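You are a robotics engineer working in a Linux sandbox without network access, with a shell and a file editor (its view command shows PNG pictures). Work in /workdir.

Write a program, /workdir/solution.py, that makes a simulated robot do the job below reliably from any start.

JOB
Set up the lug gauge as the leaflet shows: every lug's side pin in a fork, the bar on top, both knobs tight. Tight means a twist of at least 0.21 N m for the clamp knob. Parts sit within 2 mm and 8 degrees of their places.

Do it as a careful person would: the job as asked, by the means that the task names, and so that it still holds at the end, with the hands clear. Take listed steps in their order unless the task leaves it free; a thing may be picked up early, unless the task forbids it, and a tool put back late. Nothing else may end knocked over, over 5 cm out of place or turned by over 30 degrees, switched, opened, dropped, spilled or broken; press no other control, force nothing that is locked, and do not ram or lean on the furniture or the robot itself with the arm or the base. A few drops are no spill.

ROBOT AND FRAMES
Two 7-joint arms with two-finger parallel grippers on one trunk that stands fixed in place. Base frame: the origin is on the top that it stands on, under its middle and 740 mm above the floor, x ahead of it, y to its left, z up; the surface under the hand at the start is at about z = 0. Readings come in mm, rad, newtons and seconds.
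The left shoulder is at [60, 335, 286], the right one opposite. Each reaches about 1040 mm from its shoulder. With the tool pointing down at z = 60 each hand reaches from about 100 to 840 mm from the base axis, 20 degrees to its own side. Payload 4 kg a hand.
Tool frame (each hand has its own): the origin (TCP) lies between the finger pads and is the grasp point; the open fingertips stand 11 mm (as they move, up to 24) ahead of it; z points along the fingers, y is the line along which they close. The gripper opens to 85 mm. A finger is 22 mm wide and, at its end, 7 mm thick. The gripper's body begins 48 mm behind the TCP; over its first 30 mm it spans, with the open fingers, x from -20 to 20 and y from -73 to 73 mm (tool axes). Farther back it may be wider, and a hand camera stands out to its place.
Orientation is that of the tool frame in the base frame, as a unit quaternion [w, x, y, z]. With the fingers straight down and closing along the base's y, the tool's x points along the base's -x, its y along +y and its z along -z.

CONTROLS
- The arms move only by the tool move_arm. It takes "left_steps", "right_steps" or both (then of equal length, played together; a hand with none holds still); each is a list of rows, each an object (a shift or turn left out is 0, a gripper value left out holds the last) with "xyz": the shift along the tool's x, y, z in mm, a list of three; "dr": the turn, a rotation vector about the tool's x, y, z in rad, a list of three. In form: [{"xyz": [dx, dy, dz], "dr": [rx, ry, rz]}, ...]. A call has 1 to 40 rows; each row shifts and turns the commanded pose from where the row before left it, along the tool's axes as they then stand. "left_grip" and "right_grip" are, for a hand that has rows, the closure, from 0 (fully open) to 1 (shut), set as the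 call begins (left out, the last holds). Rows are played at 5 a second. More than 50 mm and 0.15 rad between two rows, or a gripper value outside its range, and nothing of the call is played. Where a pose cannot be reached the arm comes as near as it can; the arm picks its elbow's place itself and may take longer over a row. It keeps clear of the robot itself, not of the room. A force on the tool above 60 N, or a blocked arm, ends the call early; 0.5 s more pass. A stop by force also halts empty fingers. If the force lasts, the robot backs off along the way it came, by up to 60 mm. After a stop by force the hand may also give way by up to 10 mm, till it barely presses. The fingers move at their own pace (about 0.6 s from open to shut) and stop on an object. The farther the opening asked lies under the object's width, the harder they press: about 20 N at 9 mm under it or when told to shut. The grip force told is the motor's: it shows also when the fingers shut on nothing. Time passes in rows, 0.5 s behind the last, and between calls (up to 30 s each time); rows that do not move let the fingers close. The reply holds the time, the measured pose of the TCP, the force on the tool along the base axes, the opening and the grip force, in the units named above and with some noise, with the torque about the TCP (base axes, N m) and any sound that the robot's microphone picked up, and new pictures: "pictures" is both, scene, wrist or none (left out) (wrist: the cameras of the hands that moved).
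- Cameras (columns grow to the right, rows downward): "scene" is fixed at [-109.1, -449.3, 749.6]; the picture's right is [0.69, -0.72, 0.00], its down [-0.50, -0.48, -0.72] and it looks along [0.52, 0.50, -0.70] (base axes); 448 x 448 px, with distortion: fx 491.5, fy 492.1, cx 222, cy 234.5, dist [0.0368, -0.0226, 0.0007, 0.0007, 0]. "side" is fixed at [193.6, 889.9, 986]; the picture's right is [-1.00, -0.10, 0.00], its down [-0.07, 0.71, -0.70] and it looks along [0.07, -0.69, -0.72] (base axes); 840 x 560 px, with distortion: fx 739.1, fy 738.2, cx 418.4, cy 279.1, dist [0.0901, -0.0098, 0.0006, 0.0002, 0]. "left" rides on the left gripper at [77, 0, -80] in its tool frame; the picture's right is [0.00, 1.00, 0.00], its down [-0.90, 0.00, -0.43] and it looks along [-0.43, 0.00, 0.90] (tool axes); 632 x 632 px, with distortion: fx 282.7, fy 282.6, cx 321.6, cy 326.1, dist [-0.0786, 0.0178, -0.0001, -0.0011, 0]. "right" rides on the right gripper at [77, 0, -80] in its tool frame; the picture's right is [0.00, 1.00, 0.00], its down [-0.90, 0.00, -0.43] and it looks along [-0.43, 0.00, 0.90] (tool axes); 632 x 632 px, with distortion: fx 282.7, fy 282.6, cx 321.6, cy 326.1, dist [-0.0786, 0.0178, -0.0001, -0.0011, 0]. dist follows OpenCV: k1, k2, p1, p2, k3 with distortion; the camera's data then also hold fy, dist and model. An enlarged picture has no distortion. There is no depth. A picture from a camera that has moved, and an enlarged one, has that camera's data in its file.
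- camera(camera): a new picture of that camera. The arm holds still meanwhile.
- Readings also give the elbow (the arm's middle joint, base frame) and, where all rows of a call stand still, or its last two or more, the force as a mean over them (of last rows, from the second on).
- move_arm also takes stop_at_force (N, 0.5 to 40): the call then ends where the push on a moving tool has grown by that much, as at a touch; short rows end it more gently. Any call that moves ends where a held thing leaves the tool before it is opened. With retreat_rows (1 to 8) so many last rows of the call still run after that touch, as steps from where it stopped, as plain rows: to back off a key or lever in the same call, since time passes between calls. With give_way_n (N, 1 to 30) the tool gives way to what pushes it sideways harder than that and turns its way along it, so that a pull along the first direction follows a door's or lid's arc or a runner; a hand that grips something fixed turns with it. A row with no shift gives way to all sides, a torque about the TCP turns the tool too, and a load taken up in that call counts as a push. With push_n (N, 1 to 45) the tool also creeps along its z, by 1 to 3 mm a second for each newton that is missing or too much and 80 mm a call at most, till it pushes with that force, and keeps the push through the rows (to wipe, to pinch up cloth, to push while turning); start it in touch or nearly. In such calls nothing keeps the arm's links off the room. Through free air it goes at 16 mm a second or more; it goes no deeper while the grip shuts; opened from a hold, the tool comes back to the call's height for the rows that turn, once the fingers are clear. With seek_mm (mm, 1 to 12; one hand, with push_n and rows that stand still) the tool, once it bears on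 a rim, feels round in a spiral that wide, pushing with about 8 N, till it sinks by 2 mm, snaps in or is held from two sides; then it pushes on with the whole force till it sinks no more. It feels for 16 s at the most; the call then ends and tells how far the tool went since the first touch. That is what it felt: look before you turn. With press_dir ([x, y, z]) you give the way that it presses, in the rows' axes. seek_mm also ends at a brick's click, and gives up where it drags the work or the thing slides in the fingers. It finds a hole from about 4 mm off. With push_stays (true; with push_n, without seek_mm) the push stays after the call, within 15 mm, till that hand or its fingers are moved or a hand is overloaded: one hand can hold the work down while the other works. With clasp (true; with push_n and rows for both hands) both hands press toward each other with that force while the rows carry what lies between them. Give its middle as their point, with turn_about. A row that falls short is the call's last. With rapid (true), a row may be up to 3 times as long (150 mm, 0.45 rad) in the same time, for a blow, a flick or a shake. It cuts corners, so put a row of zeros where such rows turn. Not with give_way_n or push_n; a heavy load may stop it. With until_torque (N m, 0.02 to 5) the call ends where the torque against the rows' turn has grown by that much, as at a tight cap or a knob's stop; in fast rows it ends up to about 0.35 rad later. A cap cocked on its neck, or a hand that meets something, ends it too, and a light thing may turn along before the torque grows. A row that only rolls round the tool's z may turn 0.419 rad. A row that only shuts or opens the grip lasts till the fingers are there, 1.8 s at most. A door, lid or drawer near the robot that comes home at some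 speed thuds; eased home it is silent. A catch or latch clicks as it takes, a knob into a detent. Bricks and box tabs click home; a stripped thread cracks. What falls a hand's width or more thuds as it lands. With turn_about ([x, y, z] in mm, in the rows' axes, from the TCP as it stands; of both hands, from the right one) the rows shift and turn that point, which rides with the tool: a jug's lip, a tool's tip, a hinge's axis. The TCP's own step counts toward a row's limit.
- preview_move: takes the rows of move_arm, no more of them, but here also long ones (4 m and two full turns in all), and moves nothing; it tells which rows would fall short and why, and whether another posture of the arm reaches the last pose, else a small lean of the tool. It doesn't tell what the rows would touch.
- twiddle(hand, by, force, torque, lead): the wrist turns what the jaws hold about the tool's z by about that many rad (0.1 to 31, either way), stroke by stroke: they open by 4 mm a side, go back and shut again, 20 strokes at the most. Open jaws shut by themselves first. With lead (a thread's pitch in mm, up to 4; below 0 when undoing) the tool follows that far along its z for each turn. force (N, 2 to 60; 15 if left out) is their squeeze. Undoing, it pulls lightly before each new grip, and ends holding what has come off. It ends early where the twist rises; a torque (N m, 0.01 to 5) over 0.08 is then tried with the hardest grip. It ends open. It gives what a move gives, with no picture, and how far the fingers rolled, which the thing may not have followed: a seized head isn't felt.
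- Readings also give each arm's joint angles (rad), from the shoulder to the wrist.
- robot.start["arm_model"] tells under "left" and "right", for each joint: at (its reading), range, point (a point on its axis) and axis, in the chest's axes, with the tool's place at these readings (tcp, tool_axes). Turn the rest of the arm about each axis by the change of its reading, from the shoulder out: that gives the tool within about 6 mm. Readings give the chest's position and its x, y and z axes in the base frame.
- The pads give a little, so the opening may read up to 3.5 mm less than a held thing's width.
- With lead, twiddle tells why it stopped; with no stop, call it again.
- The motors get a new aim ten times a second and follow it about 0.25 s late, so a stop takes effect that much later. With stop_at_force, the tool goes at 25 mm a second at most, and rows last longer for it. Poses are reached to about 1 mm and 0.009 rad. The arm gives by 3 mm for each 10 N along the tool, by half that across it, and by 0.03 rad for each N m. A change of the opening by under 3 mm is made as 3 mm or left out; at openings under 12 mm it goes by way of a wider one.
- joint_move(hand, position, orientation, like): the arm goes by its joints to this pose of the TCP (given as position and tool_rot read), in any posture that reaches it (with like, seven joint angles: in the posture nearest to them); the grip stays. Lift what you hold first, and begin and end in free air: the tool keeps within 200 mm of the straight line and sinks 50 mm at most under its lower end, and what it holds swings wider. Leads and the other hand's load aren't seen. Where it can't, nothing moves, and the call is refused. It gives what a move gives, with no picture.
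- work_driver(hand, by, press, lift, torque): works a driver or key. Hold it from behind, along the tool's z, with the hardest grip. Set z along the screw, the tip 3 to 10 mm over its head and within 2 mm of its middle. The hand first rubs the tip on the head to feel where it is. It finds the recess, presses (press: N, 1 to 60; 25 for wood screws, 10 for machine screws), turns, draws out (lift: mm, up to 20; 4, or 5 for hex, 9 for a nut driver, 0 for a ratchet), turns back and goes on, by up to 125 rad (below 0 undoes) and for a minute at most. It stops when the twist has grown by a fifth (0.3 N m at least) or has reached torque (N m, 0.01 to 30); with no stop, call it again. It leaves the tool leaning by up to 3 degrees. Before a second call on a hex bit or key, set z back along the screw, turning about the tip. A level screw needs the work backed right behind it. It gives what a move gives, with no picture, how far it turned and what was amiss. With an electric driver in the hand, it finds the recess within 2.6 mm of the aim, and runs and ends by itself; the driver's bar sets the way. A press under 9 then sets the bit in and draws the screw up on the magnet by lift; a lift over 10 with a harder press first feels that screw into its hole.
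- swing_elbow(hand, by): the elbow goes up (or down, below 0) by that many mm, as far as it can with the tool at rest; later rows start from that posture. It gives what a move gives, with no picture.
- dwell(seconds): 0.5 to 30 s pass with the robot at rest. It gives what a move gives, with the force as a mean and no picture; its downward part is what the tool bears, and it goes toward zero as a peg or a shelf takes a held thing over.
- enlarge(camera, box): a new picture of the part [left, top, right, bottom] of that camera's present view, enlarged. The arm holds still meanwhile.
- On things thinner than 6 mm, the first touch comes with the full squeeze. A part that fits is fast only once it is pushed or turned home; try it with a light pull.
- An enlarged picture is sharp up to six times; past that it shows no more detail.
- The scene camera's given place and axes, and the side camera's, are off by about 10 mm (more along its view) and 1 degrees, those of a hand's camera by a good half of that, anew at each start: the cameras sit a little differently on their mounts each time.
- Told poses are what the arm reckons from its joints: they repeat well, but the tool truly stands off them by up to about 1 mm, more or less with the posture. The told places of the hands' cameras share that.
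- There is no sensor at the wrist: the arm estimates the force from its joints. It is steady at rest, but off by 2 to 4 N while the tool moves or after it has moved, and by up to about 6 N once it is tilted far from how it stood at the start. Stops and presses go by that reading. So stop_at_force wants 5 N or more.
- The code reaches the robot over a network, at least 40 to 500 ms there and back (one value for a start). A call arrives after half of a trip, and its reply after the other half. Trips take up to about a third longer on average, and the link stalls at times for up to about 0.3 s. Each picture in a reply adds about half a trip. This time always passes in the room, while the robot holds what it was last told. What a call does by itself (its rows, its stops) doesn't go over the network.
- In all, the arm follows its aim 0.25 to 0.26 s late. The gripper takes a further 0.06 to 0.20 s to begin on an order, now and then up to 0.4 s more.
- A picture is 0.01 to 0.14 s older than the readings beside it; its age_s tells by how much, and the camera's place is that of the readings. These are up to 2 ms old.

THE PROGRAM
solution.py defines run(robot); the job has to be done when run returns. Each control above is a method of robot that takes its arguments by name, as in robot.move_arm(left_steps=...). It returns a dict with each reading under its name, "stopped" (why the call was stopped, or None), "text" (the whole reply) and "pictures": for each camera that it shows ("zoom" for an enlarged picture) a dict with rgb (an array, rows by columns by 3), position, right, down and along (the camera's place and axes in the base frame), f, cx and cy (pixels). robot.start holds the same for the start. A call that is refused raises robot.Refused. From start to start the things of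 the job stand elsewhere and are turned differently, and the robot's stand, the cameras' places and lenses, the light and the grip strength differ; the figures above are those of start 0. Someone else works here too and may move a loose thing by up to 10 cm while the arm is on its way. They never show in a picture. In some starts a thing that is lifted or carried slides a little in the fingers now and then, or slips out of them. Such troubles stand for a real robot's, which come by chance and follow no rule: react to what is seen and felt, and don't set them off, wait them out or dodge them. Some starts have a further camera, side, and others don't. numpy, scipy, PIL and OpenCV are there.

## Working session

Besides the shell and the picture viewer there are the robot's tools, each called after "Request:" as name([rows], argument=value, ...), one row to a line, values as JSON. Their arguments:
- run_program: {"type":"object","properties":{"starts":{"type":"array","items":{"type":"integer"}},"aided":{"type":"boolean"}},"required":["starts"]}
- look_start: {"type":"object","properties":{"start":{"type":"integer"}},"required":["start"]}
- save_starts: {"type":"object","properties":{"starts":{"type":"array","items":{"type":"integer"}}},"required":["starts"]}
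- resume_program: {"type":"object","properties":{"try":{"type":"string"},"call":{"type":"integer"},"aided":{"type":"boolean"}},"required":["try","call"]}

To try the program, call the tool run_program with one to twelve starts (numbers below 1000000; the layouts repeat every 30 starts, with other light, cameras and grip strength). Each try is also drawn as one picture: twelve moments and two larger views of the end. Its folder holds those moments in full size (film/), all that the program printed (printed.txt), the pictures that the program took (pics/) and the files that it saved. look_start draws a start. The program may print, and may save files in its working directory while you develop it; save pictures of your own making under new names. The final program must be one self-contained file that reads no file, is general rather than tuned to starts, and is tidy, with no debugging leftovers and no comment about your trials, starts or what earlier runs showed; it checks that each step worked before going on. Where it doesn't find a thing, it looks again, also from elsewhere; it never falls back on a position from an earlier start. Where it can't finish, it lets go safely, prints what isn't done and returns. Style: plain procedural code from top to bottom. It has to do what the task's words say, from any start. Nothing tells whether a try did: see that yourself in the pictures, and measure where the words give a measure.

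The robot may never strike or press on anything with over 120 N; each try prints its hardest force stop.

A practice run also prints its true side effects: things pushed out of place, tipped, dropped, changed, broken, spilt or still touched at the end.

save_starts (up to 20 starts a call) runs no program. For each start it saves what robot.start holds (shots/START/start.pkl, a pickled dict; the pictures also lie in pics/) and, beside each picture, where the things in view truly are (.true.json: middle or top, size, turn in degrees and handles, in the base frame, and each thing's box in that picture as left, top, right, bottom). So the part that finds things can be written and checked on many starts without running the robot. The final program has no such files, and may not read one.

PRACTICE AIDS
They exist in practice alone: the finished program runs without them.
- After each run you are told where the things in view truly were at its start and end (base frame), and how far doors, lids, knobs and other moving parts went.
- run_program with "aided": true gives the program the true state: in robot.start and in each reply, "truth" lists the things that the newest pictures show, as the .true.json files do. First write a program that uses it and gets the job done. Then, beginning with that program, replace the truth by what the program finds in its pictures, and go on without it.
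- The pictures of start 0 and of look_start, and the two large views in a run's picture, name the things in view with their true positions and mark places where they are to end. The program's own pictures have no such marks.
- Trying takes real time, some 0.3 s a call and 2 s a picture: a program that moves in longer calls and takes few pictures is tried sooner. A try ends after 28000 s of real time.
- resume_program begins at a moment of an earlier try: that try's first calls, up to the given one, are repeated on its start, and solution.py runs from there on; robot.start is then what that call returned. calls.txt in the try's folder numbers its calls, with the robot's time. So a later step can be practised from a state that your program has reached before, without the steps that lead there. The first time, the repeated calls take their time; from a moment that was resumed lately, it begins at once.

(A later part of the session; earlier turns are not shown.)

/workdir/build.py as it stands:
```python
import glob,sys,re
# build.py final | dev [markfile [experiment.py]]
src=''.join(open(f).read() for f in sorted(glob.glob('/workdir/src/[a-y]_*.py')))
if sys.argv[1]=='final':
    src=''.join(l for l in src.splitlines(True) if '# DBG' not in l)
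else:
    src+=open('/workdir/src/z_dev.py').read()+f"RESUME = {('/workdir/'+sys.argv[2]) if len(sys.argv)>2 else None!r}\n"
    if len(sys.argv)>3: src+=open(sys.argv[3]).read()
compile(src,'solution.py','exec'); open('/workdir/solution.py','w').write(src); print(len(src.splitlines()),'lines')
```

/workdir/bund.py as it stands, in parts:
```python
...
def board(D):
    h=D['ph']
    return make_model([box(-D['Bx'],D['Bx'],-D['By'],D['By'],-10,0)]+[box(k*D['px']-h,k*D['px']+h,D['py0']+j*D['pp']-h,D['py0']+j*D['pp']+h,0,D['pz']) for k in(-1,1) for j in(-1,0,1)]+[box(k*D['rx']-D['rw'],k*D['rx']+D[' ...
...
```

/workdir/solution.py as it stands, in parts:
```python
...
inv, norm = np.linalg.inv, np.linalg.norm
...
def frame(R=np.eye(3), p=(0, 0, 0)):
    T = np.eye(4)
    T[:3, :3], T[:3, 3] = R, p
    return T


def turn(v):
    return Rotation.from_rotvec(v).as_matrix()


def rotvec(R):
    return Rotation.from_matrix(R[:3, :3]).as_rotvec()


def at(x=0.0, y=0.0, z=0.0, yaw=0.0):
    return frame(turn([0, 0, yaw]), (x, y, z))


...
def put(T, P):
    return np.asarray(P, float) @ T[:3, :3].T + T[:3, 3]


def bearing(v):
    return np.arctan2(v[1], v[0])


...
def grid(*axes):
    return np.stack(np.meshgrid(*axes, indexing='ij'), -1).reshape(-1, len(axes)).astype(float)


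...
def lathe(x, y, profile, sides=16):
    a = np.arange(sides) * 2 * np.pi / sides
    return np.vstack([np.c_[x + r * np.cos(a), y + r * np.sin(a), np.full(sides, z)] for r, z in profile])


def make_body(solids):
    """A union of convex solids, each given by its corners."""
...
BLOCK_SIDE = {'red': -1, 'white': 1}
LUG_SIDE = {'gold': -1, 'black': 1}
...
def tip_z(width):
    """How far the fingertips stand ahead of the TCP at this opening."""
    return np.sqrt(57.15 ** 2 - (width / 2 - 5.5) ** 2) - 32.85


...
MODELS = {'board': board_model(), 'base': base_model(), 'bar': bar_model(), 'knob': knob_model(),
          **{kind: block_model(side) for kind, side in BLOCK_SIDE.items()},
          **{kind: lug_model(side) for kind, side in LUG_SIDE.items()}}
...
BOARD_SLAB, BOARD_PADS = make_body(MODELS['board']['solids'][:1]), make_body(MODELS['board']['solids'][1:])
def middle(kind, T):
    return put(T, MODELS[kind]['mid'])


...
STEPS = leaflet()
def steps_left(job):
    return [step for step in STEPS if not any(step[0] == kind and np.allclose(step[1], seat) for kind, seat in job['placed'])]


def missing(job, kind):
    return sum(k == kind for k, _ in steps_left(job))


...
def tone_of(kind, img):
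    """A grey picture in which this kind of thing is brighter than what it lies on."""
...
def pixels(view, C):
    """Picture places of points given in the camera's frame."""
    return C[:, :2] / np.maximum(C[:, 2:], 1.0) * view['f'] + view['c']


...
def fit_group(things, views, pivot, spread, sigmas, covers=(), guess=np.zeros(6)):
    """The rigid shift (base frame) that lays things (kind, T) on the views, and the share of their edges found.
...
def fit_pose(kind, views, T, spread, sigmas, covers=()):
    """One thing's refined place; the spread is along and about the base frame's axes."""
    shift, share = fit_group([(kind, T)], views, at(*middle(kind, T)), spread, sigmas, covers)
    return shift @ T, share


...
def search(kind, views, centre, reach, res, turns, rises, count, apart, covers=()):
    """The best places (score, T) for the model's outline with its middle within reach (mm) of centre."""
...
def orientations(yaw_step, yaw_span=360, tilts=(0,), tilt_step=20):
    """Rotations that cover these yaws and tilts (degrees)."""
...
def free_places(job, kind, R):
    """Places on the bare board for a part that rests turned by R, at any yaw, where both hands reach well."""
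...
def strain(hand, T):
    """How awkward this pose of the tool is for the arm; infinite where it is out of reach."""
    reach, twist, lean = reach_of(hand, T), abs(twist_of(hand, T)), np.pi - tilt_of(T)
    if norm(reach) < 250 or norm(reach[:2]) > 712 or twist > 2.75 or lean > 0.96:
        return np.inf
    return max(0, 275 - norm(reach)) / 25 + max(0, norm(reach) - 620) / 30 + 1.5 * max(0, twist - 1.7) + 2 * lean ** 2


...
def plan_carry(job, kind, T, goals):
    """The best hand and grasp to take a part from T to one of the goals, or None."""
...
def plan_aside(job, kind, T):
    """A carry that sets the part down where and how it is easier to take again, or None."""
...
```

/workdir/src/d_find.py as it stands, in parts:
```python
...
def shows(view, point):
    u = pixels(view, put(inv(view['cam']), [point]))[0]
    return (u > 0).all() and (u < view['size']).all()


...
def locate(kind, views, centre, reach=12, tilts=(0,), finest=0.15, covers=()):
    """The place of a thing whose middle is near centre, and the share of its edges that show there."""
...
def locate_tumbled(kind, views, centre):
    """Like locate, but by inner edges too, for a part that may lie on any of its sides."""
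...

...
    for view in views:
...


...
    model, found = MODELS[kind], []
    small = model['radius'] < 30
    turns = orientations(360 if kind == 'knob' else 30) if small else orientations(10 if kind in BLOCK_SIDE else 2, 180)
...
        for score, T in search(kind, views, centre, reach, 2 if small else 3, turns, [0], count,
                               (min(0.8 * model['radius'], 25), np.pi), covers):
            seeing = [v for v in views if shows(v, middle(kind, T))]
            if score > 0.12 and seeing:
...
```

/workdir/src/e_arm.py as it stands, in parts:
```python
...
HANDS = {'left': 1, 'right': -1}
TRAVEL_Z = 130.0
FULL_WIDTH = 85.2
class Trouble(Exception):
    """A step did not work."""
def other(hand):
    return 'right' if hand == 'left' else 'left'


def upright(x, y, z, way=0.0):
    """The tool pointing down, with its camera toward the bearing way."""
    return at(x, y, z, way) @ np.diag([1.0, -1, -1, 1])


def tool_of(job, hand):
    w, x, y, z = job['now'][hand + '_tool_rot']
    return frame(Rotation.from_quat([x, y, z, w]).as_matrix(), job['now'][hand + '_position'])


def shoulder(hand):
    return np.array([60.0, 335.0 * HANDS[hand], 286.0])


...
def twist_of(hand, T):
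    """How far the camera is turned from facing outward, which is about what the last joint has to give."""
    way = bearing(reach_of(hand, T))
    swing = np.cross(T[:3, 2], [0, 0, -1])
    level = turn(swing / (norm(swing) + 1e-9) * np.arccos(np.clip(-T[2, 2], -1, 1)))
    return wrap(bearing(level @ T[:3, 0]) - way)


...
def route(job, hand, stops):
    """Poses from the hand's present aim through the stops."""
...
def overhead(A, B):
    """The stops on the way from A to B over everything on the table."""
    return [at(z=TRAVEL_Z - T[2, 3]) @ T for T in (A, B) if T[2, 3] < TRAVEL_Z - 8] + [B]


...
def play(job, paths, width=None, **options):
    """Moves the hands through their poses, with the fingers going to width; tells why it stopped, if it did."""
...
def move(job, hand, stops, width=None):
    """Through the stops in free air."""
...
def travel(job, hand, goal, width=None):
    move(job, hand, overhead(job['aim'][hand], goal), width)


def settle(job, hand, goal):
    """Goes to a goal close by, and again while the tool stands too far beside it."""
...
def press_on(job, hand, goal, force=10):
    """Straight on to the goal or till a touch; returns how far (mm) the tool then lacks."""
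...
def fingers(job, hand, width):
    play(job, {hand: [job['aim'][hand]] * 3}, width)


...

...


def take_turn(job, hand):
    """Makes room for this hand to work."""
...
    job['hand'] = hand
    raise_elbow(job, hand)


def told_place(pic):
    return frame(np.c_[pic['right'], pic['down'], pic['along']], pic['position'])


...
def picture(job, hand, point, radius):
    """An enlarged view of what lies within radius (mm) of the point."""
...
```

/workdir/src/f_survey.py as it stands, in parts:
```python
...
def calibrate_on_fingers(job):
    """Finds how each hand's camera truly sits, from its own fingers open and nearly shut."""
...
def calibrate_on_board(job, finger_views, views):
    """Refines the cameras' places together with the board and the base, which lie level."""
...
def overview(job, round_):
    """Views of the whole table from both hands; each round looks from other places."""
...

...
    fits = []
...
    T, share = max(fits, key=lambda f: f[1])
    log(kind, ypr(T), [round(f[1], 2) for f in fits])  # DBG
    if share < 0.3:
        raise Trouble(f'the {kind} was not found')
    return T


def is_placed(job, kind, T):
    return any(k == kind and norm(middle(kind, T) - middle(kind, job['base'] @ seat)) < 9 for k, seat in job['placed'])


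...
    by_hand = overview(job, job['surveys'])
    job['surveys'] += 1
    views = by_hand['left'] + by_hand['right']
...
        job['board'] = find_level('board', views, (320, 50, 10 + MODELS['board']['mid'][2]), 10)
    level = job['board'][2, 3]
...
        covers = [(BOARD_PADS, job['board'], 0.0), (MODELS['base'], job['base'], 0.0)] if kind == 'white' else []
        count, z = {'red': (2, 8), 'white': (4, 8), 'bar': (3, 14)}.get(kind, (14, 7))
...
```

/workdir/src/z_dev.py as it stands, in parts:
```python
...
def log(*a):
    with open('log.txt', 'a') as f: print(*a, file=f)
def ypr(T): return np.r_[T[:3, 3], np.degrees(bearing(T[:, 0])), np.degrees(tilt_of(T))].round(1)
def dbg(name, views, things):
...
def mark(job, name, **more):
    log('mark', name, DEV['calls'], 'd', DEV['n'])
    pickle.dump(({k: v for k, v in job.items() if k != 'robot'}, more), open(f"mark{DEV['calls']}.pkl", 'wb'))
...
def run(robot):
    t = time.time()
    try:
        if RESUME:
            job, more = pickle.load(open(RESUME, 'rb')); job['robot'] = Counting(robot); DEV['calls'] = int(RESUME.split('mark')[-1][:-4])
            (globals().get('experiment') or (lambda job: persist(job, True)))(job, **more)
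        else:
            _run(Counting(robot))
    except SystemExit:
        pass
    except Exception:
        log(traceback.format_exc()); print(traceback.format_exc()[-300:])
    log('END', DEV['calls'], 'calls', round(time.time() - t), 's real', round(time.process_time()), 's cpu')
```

```bash
cd /workdir && python - <<'E'
s=open('src/d_find.py').read()
s=s.replace("def sight(",'''def lug_colour(views, T):
    """Whether the lug at T is gold or black; their shapes differ only in the side pin's side."""
    P, tones = put(T, np.vstack([grid((-3, 0, 3), (-3, 0, 3), (3, 8)), grid((7, 10, 13), (-3, 0, 3), [1.2])])), []
    for view in views:
        col, row = np.clip(pixels(view, put(inv(view['cam']), P)), 0, view['size'] - 1).astype(int).T
        tones += list(tone_of('gold', view['img'])[row, col])
    return 'gold' if np.median(tones) > 0.55 else 'black'


def sight(''')
open('src/d_find.py','w').write(s)

s=open('src/f_survey.py').read()
s=s[:s.index("def find_level")]+'''def find_level(kind, views, centre, z, parts=(), before=None):
    """The board or the base, lying level with its origin at the height z; parts on it keep it facing as before."""
    guesses = [at(*T[:2, 3], z, bearing(T[:, 0]) + flip) for flip in (0, np.pi)
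               for _, T in search(kind, views, centre, 330, 4, orientations(3, 180), [0], 2, (20, np.pi))]
    fits = []
    for T in [before] + [T for T in guesses if T[:, 0] @ before[:, 0] > 0] if parts else guesses:
        shift, share = fit_group([(kind, T)] + [(k, T @ seat) for k, seat in parts], views, T,
                                 [5, 5, 1.5, 1e-4, 1e-4, 0.1], [3, 2, 1.2, 0.7])
        fits.append((shift @ T, share))
    T, share = max(fits, key=lambda f: f[1])
    log(kind, ypr(T), [round(f[1], 2) for f in fits])  # DBG
    if share < 0.3:
        raise Trouble(f'the {kind} was not found')
    return T


def is_placed(job, kind, T):
    return any(k == kind and norm(middle(kind, T) - middle(kind, job['base'] @ seat)) < 9 for k, seat in job['placed'])


def survey(job):
    """Looks over the table for the board, the base and the parts that are still to be set."""
    by_hand = overview(job, job['surveys'])
    job['surveys'] += 1
    views = by_hand['left'] + by_hand['right']
    if job['finger_views']:
        job['board'] = find_level('board', views, (320, 50, 10 + MODELS['board']['mid'][2]), 10)
    level = job['board'][2, 3]
    job['base'] = find_level('base', views, (*job['board'][:2, 3], level + 32), level + 16, job['placed'], job['base'])
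    if job['finger_views']:
        calibrate_on_board(job, job['finger_views'], by_hand)
        job['finger_views'] = None
    job['loose'] = {}
    for kind in {kind: 0 for kind, _ in steps_left(job)}:
        covers = [(BOARD_PADS, job['board'], 0.0), (MODELS['base'], job['base'], 0.0)] if kind == 'white' else []
        count, z = {'red': (2, 8), 'white': (4, 8), 'bar': (3, 14)}.get(kind, (14, 7))
        areas = [((*job['board'][:2, 3], level + z), 520, count, covers)]
        if job['surveys'] > 1:
            areas.append((put(job['base'], [0, 0, 14]), 165, count // 2, ()))
        job['loose'][kind] = [T for T in sight(kind, views, areas) if not is_placed(job, kind, T)]
        log('survey', kind, [middle(kind, T).round().astype(int).tolist() for T in job['loose'][kind][:5]])  # DBG
'''
open('src/f_survey.py','w').write(s)

s=open('src/d_find.py').read()
s=s[:s.index("def sight(")]+'''def sight(kind, views, areas):
    """Likely places of a kind of thing, best first; an area is (centre, reach, how many to try, what covers it)."""
    model, found = MODELS[kind], []
    small = model['radius'] < 30
    turns = orientations(360 if kind == 'knob' else 30) if small else orientations(10 if kind in BLOCK_SIDE else 2, 180)
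    for centre, reach, count, covers in areas:
        for score, T in search(kind, views, centre, reach, 2 if small else 3, turns, [0], count,
                               (min(0.8 * model['radius'], 25), np.pi), covers):
            seeing = [v for v in views if shows(v, middle(kind, T))]
            if score > 0.12 and seeing:
                found.append(locate(kind, seeing, middle(kind, T), 8, (0, 15) if kind in BLOCK_SIDE else (0,), 0.5))
    found.sort(key=lambda f: -f[1])
    log('  shares', kind, [round(f[1], 2) for f in found[:6]])  # DBG
    places = [T for T, _ in found]
    return [T for k, T in enumerate(places) if all(norm(middle(kind, T) - middle(kind, U)) > 18 for U in places[:k])]
'''
open('src/d_find.py','w').write(s)
E
cat > src/h_job.py <<'E'


# ---------------------------------------------------------------- taking a part

def close_look(job, kind, centre):
    """Looks from two sides at what lies near centre; returns its place if it is a part of this kind."""
    centre = np.r_[centre[:2], max(centre[2], job['board'][2, 3] + 4)]
    spans = {hand: norm((centre - shoulder(hand))[:2]) for hand in HANDS}
    hand = min(HANDS, key=lambda h: max(0, 250 - spans[h]) * 6 + spans[h] - 120 * (h == job['hand']))
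    take_turn(job, hand)
    radius, views = MODELS[kind]['radius'], []
    for side in (-1, 1):
        spot = upright(*centre[:2], 170 if radius > 100 else TRAVEL_Z, bearing(centre - shoulder(hand)))
        travel(job, hand, spot @ at(np.clip(spans[hand] - 27, 215, 680) - spans[hand], 55 * side, 0), FULL_WIDTH)
        views.append(picture(job, hand, centre, radius + 20))
    tilts = (0,) if radius > 100 else (0, 15) if radius > 30 else (0, 18, 36)
    T, share = locate(kind, views, centre, 18, tilts, covers=[(MODELS['base'], job['base'], 0.0)])
    if share < 0.47 and radius < 30:
        T, share = max((T, share), locate_tumbled(kind, views, centre), key=lambda f: f[1])
    log('close', kind, hand, ypr(T), round(share, 2))  # DBG
    dbg('close', views, [(kind, T)])  # DBG
    if share < (0.41 if radius < 30 else 0.36) or is_placed(job, kind, T):
        return None
    return T if kind not in LUG_SIDE or lug_colour(views, T) == kind else None


def find_part(job, kind):
    """The place of the next loose part of this kind; it is taken off the lists of sightings."""
    for _ in range(min(len(job['loose'][kind]), missing(job, kind) + 3)):
        T = close_look(job, kind, middle(kind, job['loose'][kind].pop(0)))
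        if T is not None:
            for k, found in job['loose'].items():
                found[:] = [U for U in found if norm((middle(k, U) - middle(kind, T))[:2]) > 12]
            return T
    raise Trouble(f'no {kind} part was found')


def check_hold(job, hand, way):
    if not way['width'] - 4 < job['now'][hand + '_width'] < way['width'] + 1.5:
        raise Trouble('the part is not between the fingers')


def pick(job, kind, T, plan):
    """Grips the part, notes its place in the tool's frame and lifts it."""
    hand, way = plan['hand'], plan['way']
    travel(job, hand, T @ plan['come'] @ at(z=-40), way['open'])
    view = picture(job, hand, middle(kind, T), min(MODELS[kind]['radius'] + 8, 110))
    T0 = T  # DBG
    T, share = fit_pose(kind, [view], T, [1, 1, 0.5, 0.02, 0.02, 0.05], [1, 0.6, 0.3, 0.2, 0.15])
    log('pregrasp', T[:3, 3] - T0[:3, 3], np.degrees(rotvec(T @ inv(T0))), round(share, 2))  # DBG
    dbg('pre', [view], [(kind, T)])  # DBG
    if share < 0.33:
        raise Trouble('the part is no longer where it was')
    move(job, hand, [T @ plan['come'] @ at(z=-17)])
    if press_on(job, hand, T @ plan['come']) > 2:
        raise Trouble('the fingers met something')
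    held = inv(tool_of(job, hand)) @ T
    fingers(job, hand, 0)
    log('grip', job['now'][hand + '_width'], job['now'][hand + '_finger_force'], job['now'][hand + '_wrist_force'])  # DBG
    check_hold(job, hand, way)
    axis, centre = held[:3, :3] @ way['axis'], put(held, way['centre'])
    square = turn(np.cross(axis, [0, np.sign(axis[1]), 0])) @ held[:3, :3]
    job['held'] = {'kind': kind, 'way': way, 'T': frame(square, centre * [1, 0, 1] - square @ way['centre'])}
    move(job, hand, [at(z=25) @ job['aim'][hand]])


def release(job, hand):
    """Opens the fingers and draws them back; the part's place becomes the first one to look at again."""
    held, job['held'] = job['held'], None
    job['last'] = held['kind'], tool_of(job, hand) @ held['T']
    fingers(job, hand, held['way']['open'])
    move(job, hand, [job['aim'][hand] @ at(z=-30)])


def set_down(job, hand, place):
    """Lowers the held part onto the board till it touches, and lets go."""
    goal = place @ inv(job['held']['T'])
    travel(job, hand, at(z=18) @ goal)
    press_on(job, hand, at(z=-2.5) @ goal, 8)
    release(job, hand)


def let_go(job):
    """Frees the working hand: what it still holds is put down on the bare board."""
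    hand, held = job['hand'], job['held']
    if held and job['now'][hand + '_width'] > 4:
        T = tool_of(job, hand) @ held['T']
        places = free_places(job, held['kind'], turn([0, 0, -bearing(T[:, 0])]) @ T[:3, :3])
        try:
            set_down(job, hand, min(places or [T], key=lambda place: strain(hand, place @ inv(held['T']))))
            return
        except Trouble as trouble:
            print('While putting a part down:', trouble)
    job['held'] = None
    fingers(job, hand, job['now'][hand + '_width'] + 8)
    play(job, {hand: route(job, hand, [job['aim'][hand] @ at(z=-30)])})


# ---------------------------------------------------------------- setting a part

# Heights (mm) above its seat at which a part is lined up, and the radius that the pictures take in.
HOVERS = {'red': (24, 12), 'white': (24, 12), 'gold': (20, 8), 'black': (20, 8), 'bar': (40, 28), 'knob': (40, 19)}
SIGHTS = {'red': 75, 'white': 75, 'gold': 36, 'black': 36, 'bar': 150, 'knob': 60}
SEAT_TURNS = {'bar': (0, np.pi), 'knob': np.arange(12) * np.pi / 6}
THREAD_START = 7.5


def held_place(kind, view, held, wide):
    """The held part's place in the tool's frame, as the view shows it, and the share of its edges found."""
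    T = view['tool'] @ held
    pivot = view['tool'] @ at(*middle(kind, held))
    spread = [2, 0.3, 2, 0.01, 0.15, 0.01]
    guesses = grid([0], [0], (0, -3, 3, 6), [0], (0, -0.2, 0.2), [0]) if wide else [np.zeros(6)]
    shift, _ = max((fit_group([(kind, T)], [view], pivot, spread, [1, 0.6, 0.3], guess=g) for g in guesses), key=lambda f: f[1])
    last, share = fit_group([(kind, shift @ T)], [view], pivot, spread, [0.25, 0.15, 0.12])
    return inv(view['tool']) @ last @ shift @ T, share


def support_of(job, kind, seat):
    """What a part is lined up by, with places in the base's frame: a lug by its block, the rest by all there is."""
    if kind in LUG_SIDE:
        return [(k, T) for k, T in job['placed'] if k in BLOCK_SIDE and T[0, 3] * seat[0, 3] > 0]
    return [('base', np.eye(4))] + [(k, T) for k, T in job['placed'] if k not in (kind, 'knob')]


def base_place(job, kind, seat, view, base, covers):
    """The base's place as this view shows it near the seat, and the share of edges found."""
    things = [(k, base @ T) for k, T in support_of(job, kind, seat)]
    shift, share = fit_group(things, [view], at(*(base @ seat)[:3, 3]), [2, 2, 0.7, 0.002, 0.002, 0.02],
                             [1.2, 0.7, 0.4, 0.25, 0.15], covers)
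    return shift @ base, share


def line_up(job, hand, seat):
    """Brings the held part just over its seat; returns the tool's pose that seats it, and the base's place."""
    held, base = job['held'], job['base']
    kind = held['kind']
    for k, lift in enumerate(HOVERS[kind]):
        goal = at(z=lift) @ base @ seat @ inv(held['T'])
        if norm((goal - job['aim'][hand])[:2, 3]) < 12:
            move(job, hand, [goal])
        else:
            travel(job, hand, goal)
        check_hold(job, hand, held['way'])
        view = picture(job, hand, put(base @ seat, [0, 0, lift / 2 + 5]), SIGHTS[kind])
        h0, b0 = held['T'], base  # DBG
        T, share = held_place(kind, view, held['T'], not k)
        base, ground = base_place(job, kind, seat, view, base, [(MODELS[kind], view['tool'] @ T, 1.0)])
        log('hover', lift, 'held', middle(kind, T) - middle(kind, h0), np.degrees(rotvec(T @ inv(h0))), round(share, 2),  # DBG
            'base', (base @ seat - b0 @ seat)[:3, 3], np.degrees(rotvec(base @ inv(b0)))[2].round(2), round(ground, 2), job['now'][hand + '_width'])  # DBG
        dbg('hover', [view], [(kind, view['tool'] @ T)] + [(k, base @ U) for k, U in support_of(job, kind, seat)])  # DBG
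        if share < 0.3 or ground < 0.25:
            raise Trouble('the part or its seat is not as expected')
        held['T'] = T
    return base @ seat @ inv(held['T']), base


def is_seated(job, kind, seat, hand, base, covers=()):
    """Whether a fresh view shows the part in its seat."""
    view = picture(job, hand, middle(kind, base @ seat), SIGHTS[kind])
    base, _ = base_place(job, kind, seat, view, base, [(MODELS[kind], base @ seat, 1.0), *covers])
    T, share = fit_pose(kind, [view], base @ seat, [1, 1, 0.5, 0.05, 0.05, 0.05], [0.8, 0.5, 0.3, 0.2, 0.15], covers)
    off = inv(base @ seat) @ T
    log('seated', off[:3, 3], np.degrees(rotvec(off)), round(share, 2))  # DBG
    dbg('seated', [view], [(kind, T)])  # DBG
    return share > 0.33 and norm(off[:3, 3]) < 1.6 and norm(rotvec(off)) < 0.08


def place(job, hand, seat):
    """Puts the held part into its seat, and a knob onto the start of its stud's thread."""
    kind = job['held']['kind']
    rise = THREAD_START * (kind == 'knob')
    for _ in range(3):
        goal, base = line_up(job, hand, seat)
        settle(job, hand, at(z=HOVERS[kind][1] - 1.5) @ goal)
        lack = press_on(job, hand, at(z=rise) @ goal)
        log('lack', round(lack, 2))  # DBG
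        if lack < 2:
            break
    else:
        raise Trouble(f'the {kind} part does not go into its seat')
    release(job, hand)
    if not (knob_rise(job, seat) < rise + 2 if kind == 'knob' else is_seated(job, kind, seat, hand, base)):
        raise Trouble(f'the {kind} part is not in its seat')


def set_part(job, kind, seat):
    """Brings a loose part to its seat, setting it down on the way where one grip does not do."""
    for _ in range(5):
        T = find_part(job, kind)
        plan = plan_carry(job, kind, T, [job['base'] @ seat @ at(yaw=a) for a in SEAT_TURNS.get(kind, (0,))])
        if plan:
            pick(job, kind, T, plan)
            place(job, plan['hand'], inv(job['base']) @ plan['goal'])
            job['placed'].append((kind, seat))
            job['last'] = None
            return
        plan = plan_aside(job, kind, T)
        if plan:
            pick(job, kind, T, plan)
            set_down(job, plan['hand'], plan['goal'])
        job['loose'][kind].insert(0 if plan else missing(job, kind) - 1, plan['goal'] if plan else T)
    raise Trouble(f'no grasp fits the {kind} part')


def look_down(job, point, height):
    """Brings the hand that reaches best over the point, with its camera square to the bar."""
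    poses = [(hand, upright(*point[:2], point[2] + height, bearing(job['base'][:, 1]) + a)) for hand in HANDS for a in (0, np.pi)]
    hand, T = min(poses, key=lambda p: strain(*p) + 0.3 * abs(twist_of(*p)) + 0.7 * (p[0] != job['hand']))
    take_turn(job, hand)
    now = job['aim'][hand]
    if norm((now - T)[:2, 3]) < 12 and now[2, 2] < -0.99:
        move(job, hand, [at(z=T[2, 3] - now[2, 3]) @ now, T], 55)
    else:
        travel(job, hand, T, 55)
    return hand


def review_lugs(job):
    """Looks at every lug again before the bar covers it; one that has left its seat counts as loose."""
    covers = [(MODELS['bar'], T, 1.0) for T in job['loose']['bar'][:1]]
    for kind, side in LUG_SIDE.items():
        hand = look_down(job, put(job['base'], [55 * side, 0, 0]), 100)
        for k, (other_kind, seat) in enumerate(job['placed']):
            if other_kind == kind and not is_seated(job, kind, seat, hand, job['base'], covers):
                del job['placed'][k]
                job['last'] = kind, job['base'] @ seat
                raise Trouble(f'a {kind} lug has left its seat')


# ---------------------------------------------------------------- the knobs

LEAD, NEAR_BAR, TWIST = 1.25, 0.8, 0.34
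KNOB_ROOM = make_body([lathe(0, 0, [(15, 0), (15, 23)])])


def knob_rise(job, seat):
    """How far (mm) the knob on this stud stands above its seat, as a fresh view shows it."""
    hand = look_down(job, (job['base'] @ seat)[:3, 3], 55)
    view = picture(job, hand, middle('knob', job['base'] @ seat), SIGHTS['knob'])
    base, ground = base_place(job, 'knob', seat, view, job['base'], [(KNOB_ROOM, job['base'] @ seat, 0.5)])
    T, share = max((fit_pose('knob', [view], base @ seat @ at(z=z, yaw=yaw), [0.1, 0.1, 2, 0.005, 0.005, 0.2], [0.8, 0.5, 0.3, 0.2, 0.15])
                    for z, yaw in grid((0, 2.5, 5, 7.5), (0, 0.17, 0.35))), key=lambda f: f[1])
    log('rise', hand, (inv(base @ seat) @ T)[:3, 3], round(share, 2), 'base', (base @ seat - job['base'] @ seat)[:3, 3], round(ground, 2), job['now']['time_s'])  # DBG
    dbg('rise', [view], [('knob', T), ('bar', base @ STEPS[8][1])])  # DBG
    if share < 0.33 or ground < 0.25:
        raise Trouble('no knob is seen on the stud')
    job['base'] = at(*(base - job['base'])[:2, 3]) @ job['base']
    return (inv(base @ seat) @ T)[2, 3]


def turn_knob(job, seat, rise, by, torque):
    """Turns the knob that the hand stands over; tells whether its twist rose to the torque."""
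    hand = job['hand']
    goal = frame(job['aim'][hand][:3, :3], put(job['base'] @ seat, [0, 0, rise + 6 + tip_z(28.8)]))
    move(job, hand, [at(z=12) @ goal], 40)
    settle(job, hand, goal)
    job['now'] = job['robot'].twiddle(hand=hand, by=by, lead=LEAD, torque=torque)
    job['aim'][hand] = tool_of(job, hand)
    log('twiddle', round(by, 1), torque, (inv(goal) @ job['aim'][hand])[:3, 3], [l for l in job['now']['text'].split('\n') if not l.startswith(('left_', 'right_', 'chest'))])  # DBG
    return 'rose to the torque' in (job['now']['stopped'] or '')


def run_down(job, seat):
    """Screws a knob down to just above the bar; tightened alone, it would rock the bar over the outer lug."""
    for _ in range(8):
        rise = knob_rise(job, seat)
        if rise < NEAR_BAR + 0.35:
            return
        if turn_knob(job, seat, rise, min(16, (rise - NEAR_BAR) / LEAD * 2 * np.pi), 0.15) and rise < 2:
            return
    raise Trouble('a knob does not run down its stud')


def tighten(job, seat):
    for _ in range(4):
        if turn_knob(job, seat, knob_rise(job, seat), 8, TWIST):
            return
    raise Trouble('a knob does not come tight')


def clamp(job):
    """Runs both knobs down, tightens them in turn and checks that they and the bar sit right."""
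    bar, first, second = (seat for _, seat in STEPS[-3:])
    for seat in (second, first):
        run_down(job, seat)
    mark(job, 'down')  # DBG
    for seat in (first, second, first):
        tighten(job, seat)
    if max(abs(knob_rise(job, seat)) for seat in (first, second)) > 1.8:
        raise Trouble('a knob is tight but not down on the bar')
    if not is_seated(job, 'bar', bar, look_down(job, (job['base'] @ bar)[:3, 3], 90), job['base']):
        raise Trouble('the bar does not lie level')


# ---------------------------------------------------------------- the job

def work(job):
    """Does the leaflet's steps that are left."""
    while steps_left(job):
        kind, seat = steps_left(job)[0]
        mark(job, 'step')  # DBG
        log('=====', kind, job['now']['time_s'])  # DBG
        if kind == 'bar':
            review_lugs(job)
        set_part(job, kind, seat)
    mark(job, 'clamp')  # DBG
    clamp(job)


def run(robot):
    start = robot.start
    job = {'robot': robot, 'now': start, 'hand': 'left', 'surveys': 0, 'base': None, 'loose': {}, 'placed': [],
           'held': None, 'last': None,
           'lens': {hand: start['pictures'][hand] for hand in HANDS}, 'skew': {hand: np.eye(4) for hand in HANDS}}
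    job['aim'] = {hand: tool_of(job, hand) for hand in HANDS}
    job['mount'] = {hand: inv(tool_of(job, hand)) @ told_place(job['lens'][hand]) for hand in HANDS}
    job['finger_views'] = calibrate_on_fingers(job)
    persist(job)


def persist(job, looked=False):
    """Works through the job; after a mishap it frees the hand, looks at everything again and goes on."""
    done, setbacks = False, {}
    while not done and max(setbacks.values(), default=0) < 6:
        try:
            if not looked:
                survey(job)
            looked = False
            if job['last']:
                job['loose'][job['last'][0]].insert(0, job['last'][1])
                job['last'] = None
            work(job)
            done = True
        except (Trouble, job['robot'].Refused) as trouble:
            print('Setback:', trouble)
            log('TROUBLE', trouble, job['now']['time_s'])  # DBG
            setbacks[len(job['placed'])] = setbacks.get(len(job['placed']), 0) + 1
            let_go(job)
    for hand in HANDS:
        play(job, {hand: route(job, hand, overhead(job['aim'][hand], parking(hand)))})
    if done:
        print('The gauge is set up and both knobs are tight.')
    else:
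        print('Not done. Parts not set:', ', '.join(kind for kind, _ in steps_left(job)) or 'none', '- the knobs may not be tight.')
E
python - <<'E'
s=open('/workdir/src/e_arm.py').read()
s=s.replace('''def park(job, hand):
    spot = upright(360, 600 * HANDS[hand], 260)
    if norm(tool_of(job, hand)[:3, 3] - spot[:3, 3]) > 20:
        travel(job, hand, spot)
''','''def parking(hand):
    return upright(360, 600 * HANDS[hand], 260)
''').replace('''    job['hand'] = hand
    park(job, other(hand))
''','''    idle = other(hand)
    if norm((tool_of(job, idle) - parking(idle))[:3, 3]) > 20:
        travel(job, idle, parking(idle))
    job['hand'] = hand
''')
open('/workdir/src/e_arm.py','w').write(s)
s=open('/workdir/src/z_dev.py').read()
s=s.replace("(lambda job: work(job))","(lambda job: persist(job, True))")
open('/workdir/src/z_dev.py','w').write(s)
E
python build.py dev && python -m pyflakes solution.py 2>/dev/null | head
```

```text
1383 lines
```

```bash
cd /workdir && sed -i "s/job\['base'\] = at(\*(base - job\['base'\])\[:2, 3\]) @ job\['base'\]/job['base'] = at(*((base - job['base']) @ seat)[:2, 3]) @ job['base']/" src/h_job.py && grep -n "job\['base'\] = at" src/h_job.py && python build.py dev && cat > sm.py <<'E'
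import sys,glob,re
for f in sorted(glob.glob(f'/workdir/runs/{sys.argv[1]}_*/log.txt'),key=lambda f:int(re.search(r'start(\d+)',f)[1])):
    L=open(f).read().splitlines(); step=''; out=[]
    for l in L:
        if l.startswith('====='): step=l[6:].split()[0]
        if l.startswith('mark clamp'): step='clamp'
        if l.startswith(('TROUBLE','STOP','MISS','Traceback','preview')) and not ('push on' in l): out.append(f'   [{step}] {l[:150]}')
        if l.startswith('lack') and float(l.split()[1])>=2: out.append(f'   [{step}] {l}')
    p=open(f.replace('log.txt','printed.txt')).read().strip().splitlines()
    g=[l.split()[2] for l in L if l.startswith('grip')]
    print(f.split('/')[-2],L[-1],'grip',g[:1],'|',p[-1][:90] if p else ''); print(*out[:int(sys.argv[2]) if len(sys.argv)>2 else 8],sep='\n',end='\n' if out else '')
E
```

```text
248:    job['base'] = at(*((base - job['base']) @ seat)[:2, 3]) @ job['base']
1383 lines
```

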